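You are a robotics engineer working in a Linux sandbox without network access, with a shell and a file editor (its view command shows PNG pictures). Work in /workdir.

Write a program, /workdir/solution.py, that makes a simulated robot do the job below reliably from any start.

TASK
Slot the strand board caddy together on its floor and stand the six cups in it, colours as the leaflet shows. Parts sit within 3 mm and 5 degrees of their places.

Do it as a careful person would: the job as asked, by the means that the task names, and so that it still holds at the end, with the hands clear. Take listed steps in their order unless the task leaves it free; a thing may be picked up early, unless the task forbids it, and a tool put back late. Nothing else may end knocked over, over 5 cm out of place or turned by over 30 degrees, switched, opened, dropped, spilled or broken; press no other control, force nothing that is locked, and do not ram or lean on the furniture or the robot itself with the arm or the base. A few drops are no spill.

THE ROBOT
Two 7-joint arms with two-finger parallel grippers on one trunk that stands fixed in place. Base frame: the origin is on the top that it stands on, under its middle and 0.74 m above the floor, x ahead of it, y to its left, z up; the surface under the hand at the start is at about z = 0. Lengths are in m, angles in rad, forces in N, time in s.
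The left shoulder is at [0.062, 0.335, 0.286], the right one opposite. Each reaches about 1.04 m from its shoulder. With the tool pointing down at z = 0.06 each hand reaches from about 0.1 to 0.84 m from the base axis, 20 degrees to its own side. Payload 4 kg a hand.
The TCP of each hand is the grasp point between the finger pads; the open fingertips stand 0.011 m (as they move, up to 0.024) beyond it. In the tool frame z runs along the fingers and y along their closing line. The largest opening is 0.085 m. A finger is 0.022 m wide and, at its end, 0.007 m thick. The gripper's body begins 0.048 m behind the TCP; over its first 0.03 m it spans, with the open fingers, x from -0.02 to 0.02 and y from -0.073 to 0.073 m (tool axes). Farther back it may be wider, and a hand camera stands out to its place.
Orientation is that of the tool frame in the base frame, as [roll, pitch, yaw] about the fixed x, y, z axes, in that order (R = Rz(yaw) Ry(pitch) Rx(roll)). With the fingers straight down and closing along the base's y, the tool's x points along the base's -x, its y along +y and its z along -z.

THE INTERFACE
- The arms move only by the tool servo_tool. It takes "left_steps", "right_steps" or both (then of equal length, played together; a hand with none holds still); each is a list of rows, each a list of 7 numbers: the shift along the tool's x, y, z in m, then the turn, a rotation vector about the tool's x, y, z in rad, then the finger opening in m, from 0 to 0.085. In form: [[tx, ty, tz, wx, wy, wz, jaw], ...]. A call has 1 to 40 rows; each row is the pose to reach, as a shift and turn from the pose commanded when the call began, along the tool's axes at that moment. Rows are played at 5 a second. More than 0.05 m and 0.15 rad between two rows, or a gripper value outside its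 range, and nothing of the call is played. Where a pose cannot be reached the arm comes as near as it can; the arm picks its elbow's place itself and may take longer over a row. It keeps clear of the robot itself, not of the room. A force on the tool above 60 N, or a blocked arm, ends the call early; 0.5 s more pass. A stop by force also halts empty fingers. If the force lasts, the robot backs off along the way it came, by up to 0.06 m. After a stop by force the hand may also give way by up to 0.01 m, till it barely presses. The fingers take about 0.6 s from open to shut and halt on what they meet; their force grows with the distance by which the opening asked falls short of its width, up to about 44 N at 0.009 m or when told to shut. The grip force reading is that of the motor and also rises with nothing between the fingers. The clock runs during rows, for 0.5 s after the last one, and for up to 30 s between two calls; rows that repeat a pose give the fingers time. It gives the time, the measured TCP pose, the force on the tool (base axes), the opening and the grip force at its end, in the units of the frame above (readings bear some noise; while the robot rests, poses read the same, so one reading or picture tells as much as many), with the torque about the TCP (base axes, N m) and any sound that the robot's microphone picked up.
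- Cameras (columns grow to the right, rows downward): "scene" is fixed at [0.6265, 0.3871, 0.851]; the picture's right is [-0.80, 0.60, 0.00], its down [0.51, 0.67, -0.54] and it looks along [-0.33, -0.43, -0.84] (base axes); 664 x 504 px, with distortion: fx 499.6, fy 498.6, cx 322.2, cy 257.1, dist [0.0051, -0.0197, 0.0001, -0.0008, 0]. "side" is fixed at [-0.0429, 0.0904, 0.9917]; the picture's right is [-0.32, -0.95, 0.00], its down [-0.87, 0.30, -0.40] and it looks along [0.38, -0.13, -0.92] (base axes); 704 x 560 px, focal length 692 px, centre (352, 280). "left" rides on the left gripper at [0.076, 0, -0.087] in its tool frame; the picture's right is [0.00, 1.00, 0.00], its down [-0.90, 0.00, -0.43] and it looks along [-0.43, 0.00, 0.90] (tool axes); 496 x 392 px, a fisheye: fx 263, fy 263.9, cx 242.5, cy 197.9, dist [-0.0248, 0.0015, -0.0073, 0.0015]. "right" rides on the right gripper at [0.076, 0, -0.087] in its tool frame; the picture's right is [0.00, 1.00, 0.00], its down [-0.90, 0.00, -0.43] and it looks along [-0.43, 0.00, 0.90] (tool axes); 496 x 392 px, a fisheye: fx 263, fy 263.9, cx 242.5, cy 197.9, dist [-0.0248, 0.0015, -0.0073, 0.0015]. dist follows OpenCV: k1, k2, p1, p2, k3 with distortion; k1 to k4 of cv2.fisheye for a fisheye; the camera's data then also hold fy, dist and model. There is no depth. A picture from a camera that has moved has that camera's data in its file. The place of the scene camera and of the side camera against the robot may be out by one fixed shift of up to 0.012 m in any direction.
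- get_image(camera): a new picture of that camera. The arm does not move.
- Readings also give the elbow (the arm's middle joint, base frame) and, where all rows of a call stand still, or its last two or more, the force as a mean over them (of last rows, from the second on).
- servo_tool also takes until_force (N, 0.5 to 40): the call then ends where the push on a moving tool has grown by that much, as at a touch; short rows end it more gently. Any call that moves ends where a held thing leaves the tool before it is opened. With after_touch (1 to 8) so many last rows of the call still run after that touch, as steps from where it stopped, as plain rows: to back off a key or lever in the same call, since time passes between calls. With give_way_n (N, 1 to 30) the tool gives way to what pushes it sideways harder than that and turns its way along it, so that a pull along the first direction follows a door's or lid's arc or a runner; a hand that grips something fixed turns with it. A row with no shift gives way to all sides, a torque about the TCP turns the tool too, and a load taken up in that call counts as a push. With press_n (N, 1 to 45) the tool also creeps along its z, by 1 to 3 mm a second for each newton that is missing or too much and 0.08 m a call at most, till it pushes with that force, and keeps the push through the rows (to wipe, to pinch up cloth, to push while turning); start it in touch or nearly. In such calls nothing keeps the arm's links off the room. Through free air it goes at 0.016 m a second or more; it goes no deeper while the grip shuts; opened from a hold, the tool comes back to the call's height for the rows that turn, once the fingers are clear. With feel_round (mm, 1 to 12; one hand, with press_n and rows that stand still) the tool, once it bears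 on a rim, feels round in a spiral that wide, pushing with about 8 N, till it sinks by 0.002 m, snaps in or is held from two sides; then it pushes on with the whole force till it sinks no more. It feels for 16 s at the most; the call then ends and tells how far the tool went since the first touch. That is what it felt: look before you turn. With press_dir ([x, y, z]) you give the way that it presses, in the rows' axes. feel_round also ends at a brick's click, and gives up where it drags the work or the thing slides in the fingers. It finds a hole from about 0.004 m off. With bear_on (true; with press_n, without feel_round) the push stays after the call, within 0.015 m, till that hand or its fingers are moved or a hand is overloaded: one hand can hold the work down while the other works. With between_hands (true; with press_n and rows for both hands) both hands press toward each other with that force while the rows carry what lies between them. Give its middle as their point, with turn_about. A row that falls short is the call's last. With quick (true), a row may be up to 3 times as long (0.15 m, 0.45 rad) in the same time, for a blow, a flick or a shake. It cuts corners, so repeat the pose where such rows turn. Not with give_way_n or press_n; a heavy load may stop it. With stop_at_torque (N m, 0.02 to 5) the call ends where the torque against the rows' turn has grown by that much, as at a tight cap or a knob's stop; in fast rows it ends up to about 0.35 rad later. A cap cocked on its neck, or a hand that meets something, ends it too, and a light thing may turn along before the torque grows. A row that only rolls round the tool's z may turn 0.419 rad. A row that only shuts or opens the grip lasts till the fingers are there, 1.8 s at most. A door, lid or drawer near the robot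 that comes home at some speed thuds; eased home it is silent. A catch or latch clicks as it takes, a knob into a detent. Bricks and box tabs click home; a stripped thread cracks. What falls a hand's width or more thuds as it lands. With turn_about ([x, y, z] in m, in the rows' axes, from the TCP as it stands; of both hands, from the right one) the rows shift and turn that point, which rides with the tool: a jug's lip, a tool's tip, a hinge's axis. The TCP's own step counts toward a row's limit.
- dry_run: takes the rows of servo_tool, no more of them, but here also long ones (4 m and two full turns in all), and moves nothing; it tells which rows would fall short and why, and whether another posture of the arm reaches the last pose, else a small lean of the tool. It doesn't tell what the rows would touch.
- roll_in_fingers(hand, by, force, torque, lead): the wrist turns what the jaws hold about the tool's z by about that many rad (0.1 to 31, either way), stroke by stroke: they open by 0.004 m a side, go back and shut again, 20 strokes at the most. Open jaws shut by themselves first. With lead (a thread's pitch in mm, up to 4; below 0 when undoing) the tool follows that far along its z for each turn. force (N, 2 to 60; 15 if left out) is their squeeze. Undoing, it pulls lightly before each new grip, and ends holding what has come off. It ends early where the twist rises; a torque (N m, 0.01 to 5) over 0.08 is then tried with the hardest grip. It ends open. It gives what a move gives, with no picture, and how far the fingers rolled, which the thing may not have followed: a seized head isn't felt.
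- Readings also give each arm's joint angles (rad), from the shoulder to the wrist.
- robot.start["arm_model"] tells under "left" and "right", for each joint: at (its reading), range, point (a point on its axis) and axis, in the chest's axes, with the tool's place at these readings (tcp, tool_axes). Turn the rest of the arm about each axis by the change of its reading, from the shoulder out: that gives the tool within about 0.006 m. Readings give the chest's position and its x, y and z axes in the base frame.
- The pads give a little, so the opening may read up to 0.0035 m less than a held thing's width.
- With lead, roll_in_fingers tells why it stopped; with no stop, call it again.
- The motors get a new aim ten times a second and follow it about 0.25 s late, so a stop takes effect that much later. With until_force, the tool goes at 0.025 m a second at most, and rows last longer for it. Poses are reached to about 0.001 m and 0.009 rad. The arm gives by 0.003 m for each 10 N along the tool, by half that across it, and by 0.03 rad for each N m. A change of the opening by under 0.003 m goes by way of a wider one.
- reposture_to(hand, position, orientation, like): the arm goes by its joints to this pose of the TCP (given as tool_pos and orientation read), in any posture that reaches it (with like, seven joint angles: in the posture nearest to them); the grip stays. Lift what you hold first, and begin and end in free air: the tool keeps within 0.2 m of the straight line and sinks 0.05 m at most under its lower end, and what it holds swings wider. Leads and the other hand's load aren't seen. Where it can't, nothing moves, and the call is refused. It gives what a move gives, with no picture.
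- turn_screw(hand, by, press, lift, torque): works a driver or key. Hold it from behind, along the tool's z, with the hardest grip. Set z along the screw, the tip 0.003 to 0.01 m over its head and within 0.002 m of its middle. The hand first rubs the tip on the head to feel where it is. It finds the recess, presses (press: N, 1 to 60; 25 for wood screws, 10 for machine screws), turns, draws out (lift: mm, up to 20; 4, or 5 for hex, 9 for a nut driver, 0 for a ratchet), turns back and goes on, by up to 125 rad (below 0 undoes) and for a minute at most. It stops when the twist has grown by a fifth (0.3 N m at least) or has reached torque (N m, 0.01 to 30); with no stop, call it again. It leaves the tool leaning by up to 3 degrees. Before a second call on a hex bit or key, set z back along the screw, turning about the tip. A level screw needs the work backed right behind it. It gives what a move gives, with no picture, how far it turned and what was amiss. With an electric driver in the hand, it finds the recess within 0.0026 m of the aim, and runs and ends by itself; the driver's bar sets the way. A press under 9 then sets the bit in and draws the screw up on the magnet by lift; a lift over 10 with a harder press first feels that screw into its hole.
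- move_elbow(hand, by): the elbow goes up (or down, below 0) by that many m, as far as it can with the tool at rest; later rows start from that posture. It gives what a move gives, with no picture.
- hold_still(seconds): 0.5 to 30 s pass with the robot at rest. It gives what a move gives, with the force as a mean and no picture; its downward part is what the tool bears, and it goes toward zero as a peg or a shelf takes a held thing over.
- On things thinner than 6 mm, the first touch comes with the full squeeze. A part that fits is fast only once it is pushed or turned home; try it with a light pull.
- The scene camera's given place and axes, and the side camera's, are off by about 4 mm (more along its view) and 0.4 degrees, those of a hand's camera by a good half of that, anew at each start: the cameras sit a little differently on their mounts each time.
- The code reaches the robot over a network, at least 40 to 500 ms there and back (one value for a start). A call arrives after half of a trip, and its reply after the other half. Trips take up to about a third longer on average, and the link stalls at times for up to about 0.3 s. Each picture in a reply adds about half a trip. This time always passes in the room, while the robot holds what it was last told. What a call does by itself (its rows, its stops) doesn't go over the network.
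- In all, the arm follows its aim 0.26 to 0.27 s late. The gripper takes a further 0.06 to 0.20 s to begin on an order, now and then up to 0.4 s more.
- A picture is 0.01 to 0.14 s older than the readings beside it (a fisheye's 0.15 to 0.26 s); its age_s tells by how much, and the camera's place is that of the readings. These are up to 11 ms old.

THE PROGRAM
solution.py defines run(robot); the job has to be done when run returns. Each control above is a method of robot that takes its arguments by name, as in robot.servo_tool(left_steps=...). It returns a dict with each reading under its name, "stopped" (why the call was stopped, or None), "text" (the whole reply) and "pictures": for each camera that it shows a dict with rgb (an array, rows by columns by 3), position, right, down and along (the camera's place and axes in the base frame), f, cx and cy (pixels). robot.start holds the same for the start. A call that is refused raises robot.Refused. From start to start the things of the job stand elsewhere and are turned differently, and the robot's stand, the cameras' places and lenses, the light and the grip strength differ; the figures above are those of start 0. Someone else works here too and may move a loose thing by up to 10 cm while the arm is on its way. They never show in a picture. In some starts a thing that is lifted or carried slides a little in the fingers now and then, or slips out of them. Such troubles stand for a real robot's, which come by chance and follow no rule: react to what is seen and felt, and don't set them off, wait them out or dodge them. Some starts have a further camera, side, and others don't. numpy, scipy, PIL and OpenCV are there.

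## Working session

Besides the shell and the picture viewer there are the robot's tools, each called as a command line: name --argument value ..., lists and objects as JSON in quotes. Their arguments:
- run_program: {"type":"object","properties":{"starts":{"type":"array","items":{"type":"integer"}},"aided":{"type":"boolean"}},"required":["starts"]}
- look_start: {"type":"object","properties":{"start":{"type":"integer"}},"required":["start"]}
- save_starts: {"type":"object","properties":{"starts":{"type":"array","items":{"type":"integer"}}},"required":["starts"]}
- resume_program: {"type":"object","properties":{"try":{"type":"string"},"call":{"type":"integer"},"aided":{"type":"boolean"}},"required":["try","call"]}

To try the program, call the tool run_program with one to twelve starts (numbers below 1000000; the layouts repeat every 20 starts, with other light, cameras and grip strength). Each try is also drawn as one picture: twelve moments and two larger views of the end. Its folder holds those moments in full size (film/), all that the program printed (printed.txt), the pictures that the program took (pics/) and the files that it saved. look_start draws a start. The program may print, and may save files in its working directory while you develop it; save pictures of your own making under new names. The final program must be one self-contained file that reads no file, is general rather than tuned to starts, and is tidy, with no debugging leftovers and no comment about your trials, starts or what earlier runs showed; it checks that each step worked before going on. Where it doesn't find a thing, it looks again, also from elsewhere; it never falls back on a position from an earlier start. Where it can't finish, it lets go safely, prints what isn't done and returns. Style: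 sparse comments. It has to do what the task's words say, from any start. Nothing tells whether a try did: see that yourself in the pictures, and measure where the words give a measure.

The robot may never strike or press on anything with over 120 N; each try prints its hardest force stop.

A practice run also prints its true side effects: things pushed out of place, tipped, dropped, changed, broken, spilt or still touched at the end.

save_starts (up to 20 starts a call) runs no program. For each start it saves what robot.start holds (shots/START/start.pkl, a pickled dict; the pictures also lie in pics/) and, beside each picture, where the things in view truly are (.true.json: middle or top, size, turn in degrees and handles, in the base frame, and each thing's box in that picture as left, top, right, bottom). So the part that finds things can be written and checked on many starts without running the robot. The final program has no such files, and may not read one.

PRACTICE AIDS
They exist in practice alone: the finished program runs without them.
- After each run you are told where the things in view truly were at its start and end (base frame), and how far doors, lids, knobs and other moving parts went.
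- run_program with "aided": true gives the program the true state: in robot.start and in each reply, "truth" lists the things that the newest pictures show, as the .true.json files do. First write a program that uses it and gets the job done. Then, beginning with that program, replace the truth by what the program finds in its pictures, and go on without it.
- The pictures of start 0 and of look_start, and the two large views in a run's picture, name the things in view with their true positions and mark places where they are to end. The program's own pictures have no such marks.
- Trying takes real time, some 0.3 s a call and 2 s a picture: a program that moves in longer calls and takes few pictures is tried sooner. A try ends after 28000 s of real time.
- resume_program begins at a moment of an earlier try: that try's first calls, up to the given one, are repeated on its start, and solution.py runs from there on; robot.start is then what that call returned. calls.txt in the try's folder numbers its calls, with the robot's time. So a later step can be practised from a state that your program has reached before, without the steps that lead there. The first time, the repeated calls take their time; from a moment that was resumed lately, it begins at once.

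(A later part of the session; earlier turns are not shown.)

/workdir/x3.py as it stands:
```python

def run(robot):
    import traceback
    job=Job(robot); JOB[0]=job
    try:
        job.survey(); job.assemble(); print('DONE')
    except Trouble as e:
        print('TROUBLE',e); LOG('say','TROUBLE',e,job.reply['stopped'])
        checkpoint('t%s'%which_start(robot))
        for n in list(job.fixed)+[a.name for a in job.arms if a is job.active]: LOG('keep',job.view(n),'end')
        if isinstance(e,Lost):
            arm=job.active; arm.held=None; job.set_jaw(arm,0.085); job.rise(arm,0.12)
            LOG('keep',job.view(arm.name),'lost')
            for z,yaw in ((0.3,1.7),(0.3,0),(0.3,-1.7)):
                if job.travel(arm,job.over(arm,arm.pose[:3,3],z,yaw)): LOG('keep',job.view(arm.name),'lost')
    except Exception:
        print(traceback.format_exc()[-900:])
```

```bash
cd /workdir && ls && wc -l src/*.py dev_tail.py x3.py dv.py solution.py && cat build.sh
```

```text
bak
base.py
build.sh
ck
dev_tail.py
dv.py
o1.txt
o2.txt
pics
runs
shots
show_truth.py
solution.py
src
start0
t1.py
t10.py
t11.py
t12.py
t13.py
t14.py
t15.py
t16.py
t17.py
t18.py
t19.py
t2.py
t20.py
t21.py
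t3.py
t4.py
t5.py
t6.py
t7.py
t8.py
t9.py
v
vis.py
x1.py
x2.py
x3.py
x4.py
   283 src/a_geom.py
   224 src/b_vision.py
    44 src/b_z_grain.py
   197 src/c_find.py
   214 src/d_motion.py
   125 src/e_driver.py
   144 src/f_watch.py
   127 src/g_plan.py
   200 src/h_job.py
   105 dev_tail.py
    17 x3.py
    44 dv.py
  1680 solution.py
  3404 total
#!/bin/bash
cd /workdir; cat src/*.py > solution.py; for f in "$@"; do cat $f >> solution.py; done
```

```bash
cd /workdir && cat src/a_geom.py src/b_vision.py
```

```text
"""Slot the strand board caddy together and stand the six cups in it."""
import itertools

import cv2
import numpy as np
from scipy.spatial import ConvexHull
from scipy.spatial.transform import Rotation

# The kit, in metres.
PITCH, THICK, WALL = 0.063, 0.009, 0.044
FLOOR_TOP, RACK_TOP, RACK_FOOT, RACK_PITCH = 0.012, 0.022, 0.006, 0.036
TAB, CUP_HALF, CUP_TOP, CUP_TAPER = 0.011, 0.0253, 0.062, 0.905
RACK_ORDER = ('side', 'cross', 'cross', 'side', 'cross', 'cross', 'handle')
COLOURS = ('red', 'yellow', 'blue')


class Trouble(Exception):
    """A step did not work out."""


class Lost(Trouble):
    """What a hand held has left it."""


# ---------------------------------------------------------------- frames

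def frame(p=(0, 0, 0), turn=(0, 0, 0)):
    T = np.eye(4)
    T[:3, :3] = Rotation.from_rotvec(turn).as_matrix()
    T[:3, 3] = p
    return T


def flat(x, y, yaw, z=0.0):
    return frame((x, y, z), (0, 0, yaw))


def shift(x=0.0, y=0.0, z=0.0):
    return frame((x, y, z))


def inv(T):
    out = np.eye(4)
    out[:3, :3] = T[:3, :3].T
    out[:3, 3] = -T[:3, :3].T @ T[:3, 3]
    return out


def apply(T, points):
    return np.asarray(points) @ T[:3, :3].T + T[:3, 3]


def twist(T):
    return np.r_[T[:3, 3], Rotation.from_matrix(T[:3, :3]).as_rotvec()]


def apart(A, B):
    d = twist(inv(A) @ B)
    return np.linalg.norm(d[:3]), np.linalg.norm(d[3:])


def heading(T):
    return np.arctan2(T[1, 0], T[0, 0])


def wrap(angle):
    return (angle + np.pi) % (2 * np.pi) - np.pi


def unit(v):
    return v / (np.linalg.norm(v, axis=-1, keepdims=True) + 1e-12)


DOWN = frame(turn=(np.pi, 0, 0))
HALF_TURN = flat(0, 0, np.pi)


def pointing_down(p, yaw, pitch=0.0):
    return flat(p[0], p[1], yaw, p[2]) @ DOWN @ frame(turn=(0, pitch, 0))


# ---------------------------------------------------------------- shapes

def box(x0, x1, y0, y1, z0, z1):
    return np.array(list(itertools.product((x0, x1), (y0, y1), (z0, z1))), float)


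def prism(outline, half):
    return np.array([(x, y, z) for x, z in outline for y in (-half, half)], float)


def half_spaces(solids):
    out = []
    for corners in solids:
        planes = np.unique(ConvexHull(corners).equations.round(7), axis=0)
        out.append(planes[np.arange(8) % len(planes)])
    return np.array(out)


def rim_points(solids, step):
    """Points along the edges of convex solids, and across their faces."""
    out = []
    for corners in solids:
        hull = ConvexHull(corners)
        pairs = {tuple(sorted(p)) for s in hull.simplices for p in itertools.combinations(s, 2)}
        for i, j in pairs:
            n = int(np.linalg.norm(corners[i] - corners[j]) / step) + 2
            out.append(np.linspace(corners[i], corners[j], n))
    points = np.vstack(out)
    return points[np.unique((points / (0.5 * step)).round(), axis=0, return_index=True)[1]]


def rounded(corners):
    """Outline through (x, z, radius) corners."""
    out = []
    for i, (x, z, r) in enumerate(corners):
        c = np.array([x, z])
        a = c + r * unit(np.array(corners[i - 1][:2]) - c)
        b = c + r * unit(np.array(corners[(i + 1) % len(corners)][:2]) - c)
        out += [(1 - t) ** 2 * a + 2 * t * (1 - t) * c + t * t * b for t in (0, .33, .67, 1)] if r else [c]
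    return np.array(out)


def mirrored(half):
    return half + [(-x, z, r) for x, z, r in half[::-1]]


def ring_edges(lower, upper, hole=False):
    """Edges (start, end, normal, normal) of the solid between two like outlines."""
    axis = unit(np.mean(upper - lower, axis=0))
    step = np.roll(lower, -1, axis=0) - lower
    turn = np.sign(np.cross(lower, step).sum(axis=0) @ axis) * (-1 if hole else 1)
    sides = turn * unit(np.cross(step, upper - lower))
    edges = []
    for i in range(len(lower)):
        j = (i + 1) % len(lower)
        if np.linalg.norm(step[i]) > 0.004:
            edges += [(lower[i], lower[j], -axis, sides[i]), (upper[i], upper[j], axis, sides[i])]
        if turn * np.cross(step[i - 1], step[i]) @ axis > 0:
            edges.append((lower[i], upper[i], sides[i - 1], sides[i]))
    return edges


def level_ring(outline, z0, z1, hole=False, taper=1.0):
    return ring_edges(np.array([(x * taper, y * taper, z0) for x, y in outline]),
                      np.array([(x, y, z1) for x, y in outline]), hole)


def rectangle(x, y, hx, hy, r=0.0):
    return rounded([(x - hx, y - hy, r), (x + hx, y - hy, r), (x + hx, y + hy, r), (x - hx, y + hy, r)])


class Shape:
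    def __init__(self, solids, edges=(), step=0.003):
        self.corners = np.vstack(solids)
        self.planes = half_spaces(solids)
        self.skin = rim_points(solids, 0.008) if edges else None
        samples = []
        for a, b, n1, n2 in edges:
            length = np.linalg.norm(b - a)
            spare = min(0.0015, 0.2 * length) / length
            for t in np.linspace(spare, 1 - spare, max(4, int(length / step))):
                samples.append((a + t * (b - a), unit(b - a), n1, n2))
        self.samples = np.array(samples)


def board_shape(half_outline, blocks, hole=None):
    """Blocks are convex outlines that fill the board's half; those off the middle are mirrored."""
    edges = []
    for outline, inner in ((rounded(mirrored(half_outline)), False), (hole, True)):
        if outline is not None:
            faces = prism(outline, THICK / 2)
            edges += ring_edges(faces[0::2], faces[1::2], inner)
    blocks = blocks + [[(-x, z) for x, z in b] for b in blocks if min(x for x, _ in b) > 0]
    return Shape([prism(b, THICK / 2) for b in blocks], edges)


def notch(x, mouth, foot, way):
    return [(x - way * 0.005, mouth, 0.0025), (x - way * 0.005, foot, 0),
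            (x + way * 0.005, foot, 0), (x + way * 0.005, mouth, 0.0025)]


def block(x0, x1, root, end, cut0=0.0, cut1=0.0):
    way = np.sign(end - root)
    return [(x0, root), (x0, end - way * cut0), (x0 + cut0, end), (x1 - cut1, end), (x1, end - way * cut1), (x1, root)]


def kit_shapes():
    mid, near, far, c = WALL / 2, PITCH / 2, 1.5 * PITCH, 0.002
    side = board_shape(
        [(0.048, 0, 0), (0.048, -TAB, c), (0.078, -TAB, c), (0.078, 0, 0), (0.113, 0, 0), (0.113, WALL, 0.005)]
        + notch(far, WALL, mid, -1) + notch(near, WALL, mid, -1),
        [block(-0.113, 0.113, 0, mid), block(0.048, 0.078, 0, -TAB), block(-0.0265, 0.0265, mid, WALL, c, c),
         block(0.0365, 0.0895, mid, WALL, c, c), block(0.0995, 0.113, mid, WALL, c, 0.004)])
    cross = board_shape(
        notch(PITCH, 0, mid, 1) + [(0.0815, 0, 0), (0.0815, WALL, 0.005), (0.005, WALL, 0.0025), (0.005, mid, 0)],
        [block(0.005, 0.0815, mid, WALL, c, 0.004), block(-0.058, 0.058, mid, 0), block(0.068, 0.0815, mid, 0)])
    handle = board_shape(
        notch(near, 0, mid, 1) + notch(far, 0, mid, 1)
        + [(0.113, 0, 0), (0.113, WALL, 0.005), (0.0875, WALL, 0.005), (0.057, 0.12, 0.009)],
        [block(-0.113, 0.113, mid, WALL, 0.004, 0.004), block(-0.0265, 0.0265, mid, 0), block(0.0365, 0.0895, mid, 0),
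         block(0.0995, 0.113, mid, 0), [(-0.0875, WALL), (0.0875, WALL), (0.0755, 0.074), (-0.0755, 0.074)],
         [(0.041, 0.074), (0.0755, 0.074), (0.065, 0.1), (0.041, 0.1)],
         [(-0.065, 0.1), (0.065, 0.1), (0.06, 0.113), (0.05, 0.12), (-0.05, 0.12), (-0.06, 0.113)]],
        rectangle(0, 0.087, 0.041, 0.013, 0.01))
    edges = level_ring(rectangle(0, 0, 0.117, 0.085), -FLOOR_TOP, 0)
    for x, y in itertools.product((-PITCH, PITCH), repeat=2):
        edges += [e for e in level_ring(rectangle(x, y, 0.0153, 0.0047), -FLOOR_TOP, 0, True) if e[2][2] > 0.9]
    floor = Shape([box(-0.117, 0.117, *y, -FLOOR_TOP, 0) for y in ((-0.085, -0.0677), (-0.0583, 0.0583), (0.0677, 0.085))]
                  + [box(*x, -0.07, 0.07, -FLOOR_TOP, 0) for x in ((-0.117, -0.0783), (-0.0477, 0.0477), (0.0783, 0.117))],
                  edges)
    rack = Shape([box(-0.122, 0.122, -0.126, 0.126, 0, RACK_TOP)], level_ring(rectangle(0, 0, 0.122, 0.126), 0, RACK_TOP))
    h = CUP_HALF
    solid = box(-h, h, -h, h, 0, CUP_TOP)
    solid[::2, :2] *= CUP_TAPER
    cup = Shape([solid], level_ring(rectangle(0, 0, h, h, 0.003), 0, CUP_TOP, taper=CUP_TAPER), 0.002)
    leaflet = Shape([np.array([(x, y, z) for x in (-0.21, 0.21) for y, z in ((0, 0), (0.193, 0.265), (0.193, 0))])])
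    foot = Shape([box(-0.11, 0.071, -0.027, 0.027, 0.083, 0.11), box(-0.048, 0.048, -0.046, 0.046, 0, 0.083)])
    return dict(side=side, cross=cross, handle=handle, floor=floor, rack=rack, cup=cup, leaflet=leaflet, foot=foot)


SHAPES = kit_shapes()


class Body:
    """A thing of the kit. With a parent, its pose is given in the parent's frame."""

    def __init__(self, kind, pose, parent=None, colour='wood'):
        self.kind, self.shape, self.colour = kind, SHAPES[kind], colour
        self.local, self.parent = pose, parent

    @property
    def pose(self):
        return self.local if self.parent is None else self.parent.pose @ self.local

    def put(self, pose, parent=None):
        self.parent = parent
        self.local = pose if parent is None else inv(parent.pose) @ pose

    def __str__(self):
        return f'{self.colour} cup' if self.kind == 'cup' else self.kind + ' board' * (self.kind in RACK_ORDER)


def placed_planes(planes, T):
    normals = planes[..., :3] @ T[:3, :3].T
    return np.concatenate([normals, (planes[..., 3] - normals @ T[:3, 3])[..., None]], axis=-1)


def rack_slot(index, kind):
    return shift(0, (index - 3) * RACK_PITCH, RACK_FOOT + TAB * (kind == 'side'))


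# ---------------------------------------------------------------- gripper

def tip_reach(jaw):
    return np.interp(jaw, (0, 0.02, 0.054, 0.085), (0.0245, 0.024, 0.0195, 0.011))


def gripper_solids(jaw):
    h, tip = jaw / 2, tip_reach(jaw)
    wide, rear = np.interp(jaw, (0, 0.02, 0.054, 0.085), (0.063, 0.065, 0.067, 0.066)), -0.066 - 0.2 * jaw
    solids = [box(-0.02, 0.02, -0.042, 0.042, -0.097, -0.048), box(-0.038, 0.038, -0.038, 0.038, -0.145, -0.097),
              box(-0.058, -0.03, -0.024, 0.024, -0.118, -0.077), box(0.038, 0.094, -0.016, 0.016, -0.115, -0.073),
              box(0.03, 0.092, -0.046, 0.046, -0.168, -0.138)]
    for s in (-1, 1):
        knuckle = [(h + 0.002, tip - 0.037), (h + 0.015, tip - 0.037), (h + 0.03, tip - 0.045),
                   (wide, rear), (0.04, -0.09), (0.012, -0.06)]
        solids += [box(-0.011, 0.011, s * h, s * (h + 0.007), tip - 0.038, tip),
                   box(-0.011, 0.011, s * (h + 0.007), s * (h + 0.0135), tip - 0.038, tip - 0.007),
                   np.array([(x, s * y, z) for y, z in knuckle for x in (-0.0195, 0.0195)])]
    return solids


_GRIPPERS = {}


def gripper(jaw):
    """Half spaces and skin points of the gripper in the tool frame."""
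    key = round(jaw / 0.002)
    if key not in _GRIPPERS:
        solids = gripper_solids(key * 0.002)
        _GRIPPERS[key] = half_spaces(solids), np.vstack([rim_points(solids[:5], 0.014), rim_points(solids[5:], 0.008)])
    return _GRIPPERS[key]


# ---------------------------------------------------------------- pictures

PLANAR = np.array([0.03, 0.03, 0, 0, 0, 0.3])
FIXED = np.zeros(6)
MOUNT_PLAY = np.array([0.003, 0.003, 0.003, 0.005, 0.005, 0.005])
CONTRAST = {'lit': (1, 0, 0), 'rack': (-0.5, -1.5, 2), 'wood': (2.2, -1.7, -0.5), 'red': (1, -1, 0),
            'yellow': (0.6, 0.4, -1.1), 'blue': (-1, -0.3, 1.2)}


class Mount:
    """How a camera really sits against its given place."""

    def __init__(self):
        self.local = np.eye(4)
        self.fitted, self.tint = False, None


def camera_pose(picture):
    axes = np.array([picture[k] for k in ('right', 'down', 'along')], float).T
    return frame(picture['position'], Rotation.from_matrix(axes).as_rotvec())


class View:
    def __init__(self, picture, mount, hand=None, jaw=0.085, links=()):
        self.data, self.mount, self.hand, self.jaw, self.links = picture, mount, hand, jaw, links
        self.rgb = np.ascontiguousarray(picture['rgb'][..., :3]).astype(np.float32)
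        self.given = camera_pose(picture)
        self.focal = np.array([picture['f'], picture.get('fy', picture['f'])], float)
        self.centre = np.array([picture['cx'], picture['cy']], float)
        self.dist = np.r_[picture.get('dist', []), np.zeros(5)]
        self.fisheye = picture.get('model') == 'fisheye'
        self.size = np.array(self.rgb.shape[1::-1])
        self.labels = None

    @property
    def pose(self):
        return self.given @ self.mount.local

    def lens(self, p):
        x, y, z, k = p[..., 0], p[..., 1], p[..., 2], self.dist
        if self.fisheye:
            r = np.hypot(x, y) + 1e-12
            t = np.minimum(np.arctan2(r, z), 1.45)
            s = t * t
            gain = t * (1 + s * (k[0] + s * (k[1] + s * (k[2] + s * k[3])))) / r
            u, v = x * gain, y * gain
        else:
            u, v = x / np.maximum(z, 1e-3), y / np.maximum(z, 1e-3)
            s = np.minimum(u * u + v * v, 1.0)
            gain = 1 + s * (k[0] + s * (k[1] + s * k[4]))
            u, v = (u * gain + 2 * k[2] * u * v + k[3] * (s + 2 * u * u),
                    v * gain + 2 * k[3] * u * v + k[2] * (s + 2 * v * v))
        return np.stack([u, v], axis=-1) * self.focal + self.centre

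    def project(self, points):
        return self.lens(apply(inv(self.pose), points))

    def on_plane(self, pixel, z):
        goal = (np.asarray(pixel, float) - self.centre) / self.focal
        ray = np.r_[goal, 1.0]
        for _ in range(30):
            ray[:2] += goal - (self.lens(ray) - self.centre) / self.focal
        T = self.pose
        ray = T[:3, :3] @ ray
        return T[:3, 3] + ray * (z - T[2, 3]) / min(ray[2], -0.05)

    def inside(self, uv, margin=3):
        ok = np.all((uv > margin) & (uv < self.size - 1 - margin), axis=-1)
        return ok & (np.linalg.norm(uv - self.centre, axis=-1) < 1.0 * self.focal[0] - margin) if self.fisheye else ok

    def sample(self, image, uv):
        grid = np.clip(uv.reshape(len(uv), -1, 2), -9, 9999).astype(np.float32)
        out = cv2.remap(image, grid[..., 0], grid[..., 1], cv2.INTER_LINEAR)
        return out.reshape(uv.shape[:-1] + image.shape[2:])

    def own_hand(self):
        if self.hand is None:
            return np.zeros((0, 8, 4))
        planes = np.delete(gripper(self.jaw)[0], 3, axis=0)
        return placed_planes(planes - [0, 0, 0, 0.0015], self.hand)


def first_hits(eye, points, planes):
    """For rays from the eye (0) through the points (1): where each first meets a solid, which, and on what face."""
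    if not len(planes) or not len(points):
        return np.full(len(points), np.inf), np.zeros(len(points), int), np.zeros((len(points), 3))
    rate = ((points - eye) @ planes[..., :3].reshape(-1, 3).T).reshape(len(points), -1, 8)
    rate[np.abs(rate) < 1e-12] = 1e-12
    t = -(planes[..., :3] @ eye + planes[..., 3]) / rate
    entries = np.where(rate < 0, t, -np.inf)
    enter, leave = entries.max(axis=2), np.where(rate > 0, t, np.inf).min(axis=2)
    enter = np.where((enter < leave) & (enter > 0), enter, np.inf)
    which, rows = enter.argmin(axis=1), np.arange(len(points))
    return enter[rows, which], which, planes[which, entries[rows, which].argmax(axis=1), :3]


def visible_edges(view, body, scene):
    """Edge samples of a body that the view should show: place, tangent, outward way, and which contrast."""
    T, eye = body.pose, view.pose[:3, 3]
    local = body.shape.samples
    point = apply(T, local[:, 0])
    n1, n2 = local[:, 2] @ T[:3, :3].T, local[:, 3] @ T[:3, :3].T
    sight = unit(eye - point)
    f1, f2 = (n1 * sight).sum(axis=1), (n2 * sight).sum(axis=1)
    crease = (f1 > 0) & (f2 > 0)
    first = np.where(crease, n1[:, 2] > n2[:, 2], f1 > 0)[:, None]
    seen, other = np.where(first, n1, n2), np.where(first, n2, n1)
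    lit = (seen[:, 2] > 0.8) & (body.colour == 'wood')
    keep = np.where(crease, lit & (other[:, 2] < 0.5), (f1 > 0) | (f2 > 0)) & view.inside(view.project(point), 5)
    local, point, seen, other, lit, crease, sight = (a[keep] for a in (local, point, seen, other, lit, crease, sight))
    tangent = local[:, 1] @ T[:3, :3].T
    out = unit(np.cross(tangent, sight))
    along_face = other - seen * (other * seen).sum(axis=1, keepdims=True)
    out *= np.where((out * along_face).sum(axis=1) > 0, 1, -1)[:, None]
    bodies = [body] + [b for b in scene if b is not body]
    planes = np.concatenate([placed_planes(b.shape.planes, b.pose) for b in bodies] + [view.own_hand()])
    colour = np.concatenate([[b.colour] * len(b.shape.planes) for b in bodies] + [['hand'] * len(view.own_hand())])
    span = np.linalg.norm(eye - point, axis=1)
    pixel = (span / view.focal[0])[:, None]
    front = 1 - 0.005 / span
    keep = first_hits(eye, point + 0.1 * pixel * out, planes)[0] > front
    t, which, face = first_hits(eye, point + np.maximum(2.5 * pixel, 0.0012) * out, planes)
    alike = np.isfinite(t) & (colour[which] == body.colour)
    keep &= ((t > front) | (crease & alike)) & (~alike | (lit & (face[:, 2] < 0.5)))
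    if body.colour == 'wood':
        keep &= ~(np.isfinite(t) & np.isin(colour[which], ('red', 'yellow', 'paper')))
    weights = np.where(lit[:, None], CONTRAST['lit'], CONTRAST[body.colour])
    return local[keep, 0], tangent[keep], out[keep], weights[keep]


def measure_edges(view, body, scene, reach):
    """Look across each expected edge for the real one, up to reach metres away."""
    local, tangent, out, weights = visible_edges(view, body, scene)
    if not len(local):
        return None
    point = apply(body.pose, local)
    uv = view.project(point)
    along = unit(view.project(point + 1e-4 * tangent) - uv)
    across = along[:, ::-1] * [1, -1]
    outward = ((view.project(point + 1e-4 * out) - uv) * across).sum(axis=1) / 1e-4
    across *= np.sign(outward)[:, None]
    span = np.clip(np.abs(outward) * reach, 2.0, 30.0)
    steps = np.arange(-int(span.max()) - 2, int(span.max()) + 2.1, 0.5)
    line = uv[:, None] + steps[:, None] * across[:, None]
    profile = sum(view.sample(view.rgb, line + k * along[:, None]) for k in (-1, 0, 1)) / 3
    profile = np.einsum('nsc,nc->ns', profile, weights)
    drop = (profile[:, :-4] + profile[:, 1:-3] - profile[:, 3:-1] - profile[:, 4:]) / 2
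    steps = steps[2:-2]
    drop *= view.inside(line[:, 2:-2])
    peak = (drop[:, 1:-1] >= drop[:, :-2]) & (drop[:, 1:-1] > drop[:, 2:])
    ratio = np.abs(steps[1:-1]) / span[:, None]
    score = np.where(peak & (ratio <= 1), drop[:, 1:-1] * (1 - 0.5 * ratio ** 2), 0)
    rows, best = np.arange(len(uv)), score.argmax(axis=1) + 1
    a, b, c = drop[rows, best - 1], drop[rows, best], drop[rows, best + 1]
    offset = steps[best] + 0.25 * np.clip((a - c) / np.minimum(a - 2 * b + c, -1e-6), -1, 1)
    weight = np.clip((score.max(axis=1) - 5) / 25, 0, 1)
    return local, uv + offset[:, None] * across, across, weight, span


def lineage(body):
    return [] if body is None else [body] + lineage(getattr(body, 'parent', None))


class Fit:
    """Moves things and camera mounts (free: thing -> play per axis) till their edges lie on those in the views."""

    def __init__(self, views, bodies, scene, free, reaches=(0.006, 0.003, 0.0012, 0.0008)):
        self.free = {thing: np.asarray(play, float) for thing, play in free.items()}
        self.origin = {thing: thing.local for thing in free}
        self.spread = {thing: play.copy() for thing, play in self.free.items()}
        self.found = []
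        for reach in reaches:
            found = [(v, b, measure_edges(v, b, scene, reach)) for v in views for b in bodies]
            self.found = [f for f in found if f[2] is not None]
            for softness in (0.6, 0.35, 0.2, 0.2):
                self.step(softness)

    def residual(self, view, body, edges):
        local, target, across = edges[:3]
        p = apply(inv(view.pose) @ body.pose, local)
        return p, ((view.lens(p) - target) * across).sum(axis=1)

    def step(self, softness):
        things = list(self.free)
        play = np.concatenate([self.free[t] for t in things] + [[0.5]])
        moved = np.concatenate([twist(inv(self.origin[t]) @ t.local) for t in things] + [[0]])
        use = play > 0
        stiff = 1 / np.where(use, play, 1) ** 2
        H, g = np.diag(stiff), stiff * moved
        for view, body, edges in self.found:
            p, r = self.residual(view, body, edges)
            uv = view.lens(p)
            slope = np.stack([((view.lens(p + 1e-5 * e) - uv) * edges[2]).sum(axis=1) / 1e-5 for e in np.eye(3)], axis=1)
            J = np.zeros((len(r), len(play)))
            J[:, -1] = 1
            for i, thing in enumerate(things):
                if thing is view.mount:
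                    J[:, 6 * i:6 * i + 6] = -np.c_[slope, np.cross(p, slope)]
                elif thing in lineage(body):
                    back = inv(thing.pose) @ view.pose
                    way = slope @ back[:3, :3].T
                    J[:, 6 * i:6 * i + 6] = np.c_[way, np.cross(apply(back, p), way)]
            w = edges[3] / (1 + (r / np.maximum(softness * edges[4], 0.5)) ** 2) ** 2 / 0.7 ** 2
            H += (J.T * w) @ J
            g += (J.T * w) @ r
        cover = np.linalg.inv(H[np.ix_(use, use)])
        change, spread = np.zeros(len(play)), np.zeros(len(play))
        change[use], spread[use] = -cover @ g[use], np.sqrt(np.diag(cover))
        for i, thing in enumerate(things):
            thing.local = thing.local @ frame(change[6 * i:6 * i + 3], change[6 * i + 3:6 * i + 6])
            self.spread[thing] = spread[6 * i:6 * i + 6]

    def agreement(self, body=None, view=None):
        """Share of the expected edge samples that lie on an edge in the picture, and how many do."""
        hits = [(np.abs(self.residual(v, b, e)[1]) < 1.0) & (e[3] > 0.15) for v, b, e in self.found
                if body in (None, b) and view in (None, v)]
        hits = np.concatenate(hits) if hits else np.zeros(1, bool)
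        return hits.mean(), int(hits.sum())

    def undo(self):
        for thing, local in self.origin.items():
            thing.local = local
```

```bash
cd /workdir && cat src/b_z_grain.py src/c_find.py
```

```text
class Grain:
    """The marks along a held board's top edge; how they shift in the hand's picture tells how it has slid."""

    def __init__(self, view, body):
        self.first, self.eye = body.local, (inv(view.hand) @ view.pose)[:3, 3]
        self.angles = np.arange(-1.12, 0.33, 1 / view.focal[1])
        rays = np.c_[np.sin(self.angles), 0 * self.angles, np.cos(self.angles)]
        eye = self.eye * (1, 0, 1) + (0, body.local[1, 3], 0)
        span = first_hits(eye, eye + rays, placed_planes(body.shape.planes, body.local))[0]
        hidden = first_hits(eye, eye + rays, gripper(THICK)[0][:2])[0] < span
        on_board = np.isfinite(span) & ~hidden
        self.used = np.flatnonzero(np.convolve(on_board, np.ones(7), 'same') > 6.5)
        span = np.interp(self.angles, self.angles[on_board], span[on_board])
        points = eye + span[:, None] * rays
        self.points = points[self.used]
        self.pixels = view.project(apply(view.hand, points[:, None] + np.outer(np.linspace(-0.003, 0.003, 9), (0, 1, 0))))
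        self.marks = self.read(view)[self.used]

    def read(self, view):
        level = np.log(view.sample(view.rgb, self.pixels).mean(axis=2) + 12)
        slope = np.gradient(cv2.GaussianBlur(level, (0, 0), 0.9), axis=0)
        slope -= cv2.GaussianBlur(slope, (0, 0), 5)
        return slope / np.sqrt(cv2.GaussianBlur(slope ** 2, (0, 0), 7) + 0.004 ** 2)

    def slid(self, view, last):
        """The board's pose in the hand now, and how well its marks match."""
        now = self.read(view)
        table = np.pad(self.marks @ now.T, ((0, 0), (1, 2))) / np.sqrt((self.marks ** 2).sum() * (now[self.used] ** 2).sum())
        x, z, rows = self.points[:, 0], self.points[:, 2], np.arange(len(self.points))
        best = before = twist(last @ inv(self.first))[[0, 2, 4]]
        for steps, counts in (((0.0006, 0.0012, 0.014), (10, 13, 12)), ((0.0002, 0.0003, 0.004), (5, 6, 6)),
                              ((0.00007, 0.0001, 0.0013), (4, 5, 4))):
            grid = np.stack(np.meshgrid(*(s * np.arange(-n, n + 1) for s, n in zip(steps, counts))), axis=-1).reshape(-1, 3) + best
            dx, dz, pitch = grid.T[..., None].astype(np.float32)
            cos, sin = np.cos(pitch), np.sin(pitch)
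            angle = np.arctan2(cos * x + sin * z + dx - self.eye[0], cos * z - sin * x + dz - self.eye[2])
            at = np.clip((angle - self.angles[0]) / (self.angles[1] - self.angles[0]) + 1, 0, len(now) + 1)
            low = at.astype(int)
            match = (table[rows, low] * (low + 1 - at) + table[rows, low + 1] * (at - low)).sum(axis=1)
            pick = np.argmax(match - 0.012 * np.linalg.norm((grid - before) / (0.002, 0.005, 0.03), axis=1))
            best = grid[pick]
        return frame((best[0], 0, best[1]), (0, best[2], 0)) @ self.first, match[pick]


# ---------------------------------------------------------------- finding things

LABELS = ('unseen', 'table', 'rack', 'wood', 'white', 'red', 'yellow', 'blue', 'other')
CELL = 0.004


def robot_mask(view):
    mask = np.zeros(view.rgb.shape[:2], np.uint8)
    back = inv(view.pose)
    for a, b, radius in view.links:
        for p in apply(back, np.linspace(a, b, 16)):
            span = np.linalg.norm(p)
            if span > radius + 0.02 and p[2] > 0.3 * span:
                stretch = 1.1 if view.fisheye else (span / p[2]) ** 1.5
                size = view.focal[0] * stretch * np.tan(np.arcsin((radius + 0.01) / span))
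                cv2.circle(mask, np.int32(view.lens(p)).tolist(), int(size), 1, -1)
    if view.hand is not None:
        solids = gripper_solids(view.jaw)
        for corners in solids[:2] + solids[5:]:
            p = apply(back @ view.hand, np.vstack([corners, (corners + np.roll(corners, 1, axis=0)) / 2]))
            cv2.fillConvexPoly(mask, cv2.convexHull(np.int32(view.lens(p))), 1)
    pixels = np.stack(np.meshgrid(*map(np.arange, view.size)), axis=-1)
    return (cv2.dilate(mask, np.ones((9, 9))) > 0) | ~view.inside(pixels, 1)


def label(view):
    """Each pixel's index in LABELS; colours are judged against the table's."""
    if view.labels is None:
        smooth = cv2.GaussianBlur(view.rgb, (0, 0), 0.8)
        level = np.log(smooth + 8)
        tint = level[..., ::2] - level[..., 1:2]
        unseen = robot_mask(view) | (smooth.max(axis=2) < 14)
        if view.mount.tint is None:
            uv = view.project(np.array(list(itertools.product(np.arange(0.05, 0.65, 0.01), np.arange(-0.55, 0.45, 0.01), [0]))))
            seen = view.sample(tint, uv[view.inside(uv)])
            green = np.minimum(-seen[:, 0], 0.03 - seen[:, 1])
            view.mount.tint = np.median(seen[green > np.quantile(green, 0.75)], axis=0)
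            for _ in range(6):
                view.mount.tint = seen[np.argsort(np.linalg.norm(seen - view.mount.tint, axis=1))[:len(seen) // 4]].mean(axis=0)
        a, b = np.moveaxis(tint - view.mount.tint, -1, 0)
        table = np.hypot(a + 0.01, b - 0.01) < 0.085
        pale = (a > 0.05) & (a < 0.33) & (b > -0.33) & (b < 0.13)
        bright = smooth[..., 0] > min(1.25 * np.median(np.r_[smooth[..., 0][table & ~unseen], 120]), 235)
        view.labels = np.select(
            [unseen, table, np.hypot(a + 0.06, b - 0.17) < 0.09, pale & (a - b > 0.17), pale & bright,
             (a > 0.4) & (b > 0.1 - 0.25 * a), (b < -0.33) & (a < 0.5), (b > 0.26) & (a < 0.08)], range(8), 8).astype(np.uint8)
    return view.labels


def labels_at(view, points):
    u, v = np.moveaxis(np.clip(np.rint(view.project(points)), 0, view.size - 1).astype(int), -1, 0)
    return label(view)[v, u]


def worth(rest=-1.0, **values):
    return np.array([0] + [values.get(name, rest) for name in LABELS[1:]], np.float32)


LOOKS_LIKE = {'wood': worth(-0.2, wood=1, white=0.8, table=-1), 'rack': worth(-0.6, rack=1, wood=0, white=0),
              'paper': worth(0.45, white=1, table=-1, rack=-1, other=0),
              **{c: worth(-0.6, table=-1, **{c: 1}) for c in COLOURS}}


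def likeness(views, bodies, scene):
    """The share of the things' expected pixels that have their colour, and the share of them that is in sight."""
    corners = np.vstack([apply(b.pose, b.shape.corners) for b in bodies])
    middle = (corners.min(axis=0) + corners.max(axis=0)) / 2
    marks = np.linspace(-1, 1, 50) * np.linalg.norm(corners - middle, axis=1).max()
    everything = bodies + [b for b in scene if b not in bodies]
    planes = np.concatenate([placed_planes(b.shape.planes, b.pose) for b in everything])
    owner = np.concatenate([[i] * len(b.shape.planes) for i, b in enumerate(everything)])
    fits = np.array([LOOKS_LIKE[b.colour] > 0.5 for b in bodies])
    good = seen = sight = 0
    for view in views:
        eye = view.pose[:3, 3]
        points = middle + np.stack(np.meshgrid(marks, marks), axis=-1).reshape(-1, 2) @ np.linalg.svd([middle - eye])[2][1:]
        points = points[np.isfinite(first_hits(eye, points, planes[owner < len(bodies)])[0])]
        labels = labels_at(view, points)
        first = owner[first_hits(eye, points, planes)[1]]
        use = (first < len(bodies)) & (labels > 0)
        good, seen = good + fits[first[use], labels[use]].sum(), seen + use.sum()
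        sight = max(sight, use.sum() / max(len(use), 1))
    return good / max(seen, 1), sight


class Chart:
    """Views laid over one another on level planes above a part of the table."""

    def __init__(self, views, low=(-0.15, -0.95), high=(0.95, 0.85)):
        self.views, self.planes = views, {}
        self.grid = np.stack(np.meshgrid(*(np.arange(a, b, CELL) for a, b in zip(low, high))), axis=-1)

    def evidence(self, z, values):
        if z not in self.planes:
            points = np.dstack([self.grid, np.full(self.grid.shape[:2], z)])
            self.planes[z] = np.array([labels_at(view, points) for view in self.views])
        return values[self.planes[z]].sum(axis=0) / ((self.planes[z] > 0).sum(axis=0) + 0.3).astype(np.float32)

    def bare(self):
        return self.evidence(0.0, worth(-0.25, table=1)) > 0.1

    def guesses(self, body, levels, yaws, count, allowed=None):
        """Likely places of a thing that keeps its height and lean: (score, pose), the best first."""
        rest = shift(*-body.pose[:2, 3]) @ body.pose
        size = np.linalg.norm(apply(rest, body.shape.corners)[:, :2], axis=1).max()
        reach = int((size + 0.03) / CELL)
        cells = np.stack(np.meshgrid(*[CELL * np.arange(-reach, reach + 1)] * 2), axis=-1)
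        values = LOOKS_LIKE[body.colour]
        maps = [self.evidence(z, values) for z in levels] + [self.evidence(levels[0], worth(0, table=1) - (values > 0.5))]
        planes = placed_planes(body.shape.planes, rest)
        gaps = [(np.einsum('xyc,skc->xysk', cells, planes[..., :2]) + planes[..., 2] * z + planes[..., 3]).max(axis=3).min(axis=2)
                for z in levels]
        parts = [gap < 0.001 for gap in gaps] + [(gaps[0] > 0.006) & (gaps[0] < 0.026)]
        shares = [0.6 / len(levels)] * len(levels) + [0.4]
        parts = [np.float32(share * part / part.sum()) for share, part in zip(shares, parts)]
        best, best_yaw = np.full(self.grid.shape[:2], -9, np.float32), np.zeros(self.grid.shape[:2])
        for yaw in yaws:
            turn = cv2.getRotationMatrix2D((reach, reach), -np.degrees(yaw), 1)
            score = sum(cv2.filter2D(image, -1, cv2.warpAffine(part, turn, part.shape), borderType=cv2.BORDER_CONSTANT)
                        for image, part in zip(maps, parts))
            best_yaw[score > best], best = yaw, np.maximum(best, score)
        if allowed is not None:
            best[~allowed] = -9
        found = []
        for _ in range(count):
            at = np.unravel_index(best.argmax(), best.shape)
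            found.append((best[at], flat(*self.grid[at], best_yaw[at]) @ rest))
            best[np.linalg.norm(self.grid - self.grid[at], axis=-1) < 1.2 * size] = -9
        return found


def read_pattern(views, leaflet):
    """The colours in the leaflet's picture from above: two rows of three squares, 37 mm apart."""
    across, up = np.meshgrid(np.arange(-0.23, 0.23, 0.002), np.arange(0.33, -0.02, -0.002))
    face = apply(leaflet.pose, np.dstack([across, up * 0.589, up * 0.808]))
    readings = []
    for view in views:
        labels = labels_at(view, face)
        shares = np.array([cv2.blur(np.float32(labels == LABELS.index(c)), (7, 7)) for c in COLOURS])
        squares = np.array([np.roll(shares, (-18 * row, -int(18.5 * column)), axis=(1, 2)) for row in (0, 1) for column in (0, 1, 2)])
        between = np.roll(shares.sum(axis=0), (-9, -9), axis=(0, 1)) + np.roll(shares.sum(axis=0), (-9, -28), axis=(0, 1))
        score = squares.max(axis=1).min(axis=0) - between / 2
        row, column = np.unravel_index(score.argmax(), score.shape)
        reading = tuple(COLOURS[i] for i in squares[:, :, row, column].argmax(axis=1))
        if score.max() > 0.5 and sorted(reading) == sorted(2 * COLOURS):
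            readings.append(reading)
    return max(readings, key=readings.count, default=None)


LEVELS = {'floor': [0.011], 'rack': [0.021], 'cup': [0.058, 0.03, 0.005], 'leaflet': [0.002, 0.08]}
SYMMETRY = {'floor': np.pi, 'rack': np.pi / 2, 'cup': np.pi / 2}


def standing_guesses(chart, body, count):
    step = 0.1 if body.kind == 'cup' else 0.04
    yaws = np.arange(-0.28, 0.29, 0.035) if body.kind == 'leaflet' else np.arange(-0.5, 0.5, step / SYMMETRY[body.kind]) * SYMMETRY[body.kind]
    return chart.guesses(body, LEVELS[body.kind], yaws, count)


class Findings:
    """The kit and its surroundings as the first views show them."""

    def __init__(self, views):
        chart = Chart(views)
        self.missing, self.leaflets, self.cups, self.pattern = [], [], [], None
        self.floor = Body('floor', shift(z=FLOOR_TOP))
        self.rack = Body('rack', np.eye(4), colour='rack')
        self.boards = [Body(kind, rack_slot(i, kind), self.rack) for i, kind in enumerate(RACK_ORDER)]
        for body, least in ((self.floor, 0.6), (self.rack, 0.3)):
            score, body.local = standing_guesses(chart, body, 1)[0]
            self.missing += [str(body)] * int(score < least)
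        turns = [self.rack.local @ flat(0, 0, k * np.pi / 2) for k in range(4)]
        self.rack.local = max(turns, key=lambda T: likeness(views, [Body('handle', T @ self.boards[-1].local)], [])[0])
        for colour in COLOURS:
            for score, T in standing_guesses(chart, Body('cup', np.eye(4), colour=colour), 2):
                self.cups.append(Body('cup', T, colour=colour))
                self.missing += [f'{colour} cup'] * int(score < 0.42 or likeness(views, self.cups[-1:], [])[0] < 0.55)
        for score, T in standing_guesses(chart, Body('leaflet', flat(0, 0, -np.pi / 2), colour='paper'), 3):
            leaflet = Body('leaflet', T, colour='paper')
            if score > 0.2 and likeness(views, [leaflet], [])[0] > 0.42 and all(apart(T, b.pose)[0] > 0.4 for b in self.leaflets):
                self.leaflets.append(leaflet)
                self.pattern = self.pattern or read_pattern(views, leaflet)
        self.missing += ['colour pattern'] * (self.pattern is None)
        bare = chart.bare()
        self.table = np.array([chart.grid[0, bare.sum(axis=0) > 25, 0].max(), chart.grid[bare.sum(axis=1) > 50, 0, 1].max()]) - 0.015
        for body in [self.floor, self.rack] + self.cups:
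            corners = apply(body.pose, body.shape.corners)[:, :2]
            outline = corners + 0.015 * unit(corners - body.pose[:2, 3])
            bare = cv2.fillConvexPoly(np.uint8(bare), cv2.convexHull(np.int32((outline - chart.grid[0, 0]) / CELL)), 1)
        self.corner, self.elbow_room = chart.grid[0, 0], CELL * cv2.distanceTransform(bare, cv2.DIST_L2, 5)

    def bare_round(self, x, y):
        """How far the table is bare round a point, the kit's own parts aside."""
        column, row = np.int32((np.array([x, y]) - self.corner) / CELL)
        return self.elbow_room[row, column]
```

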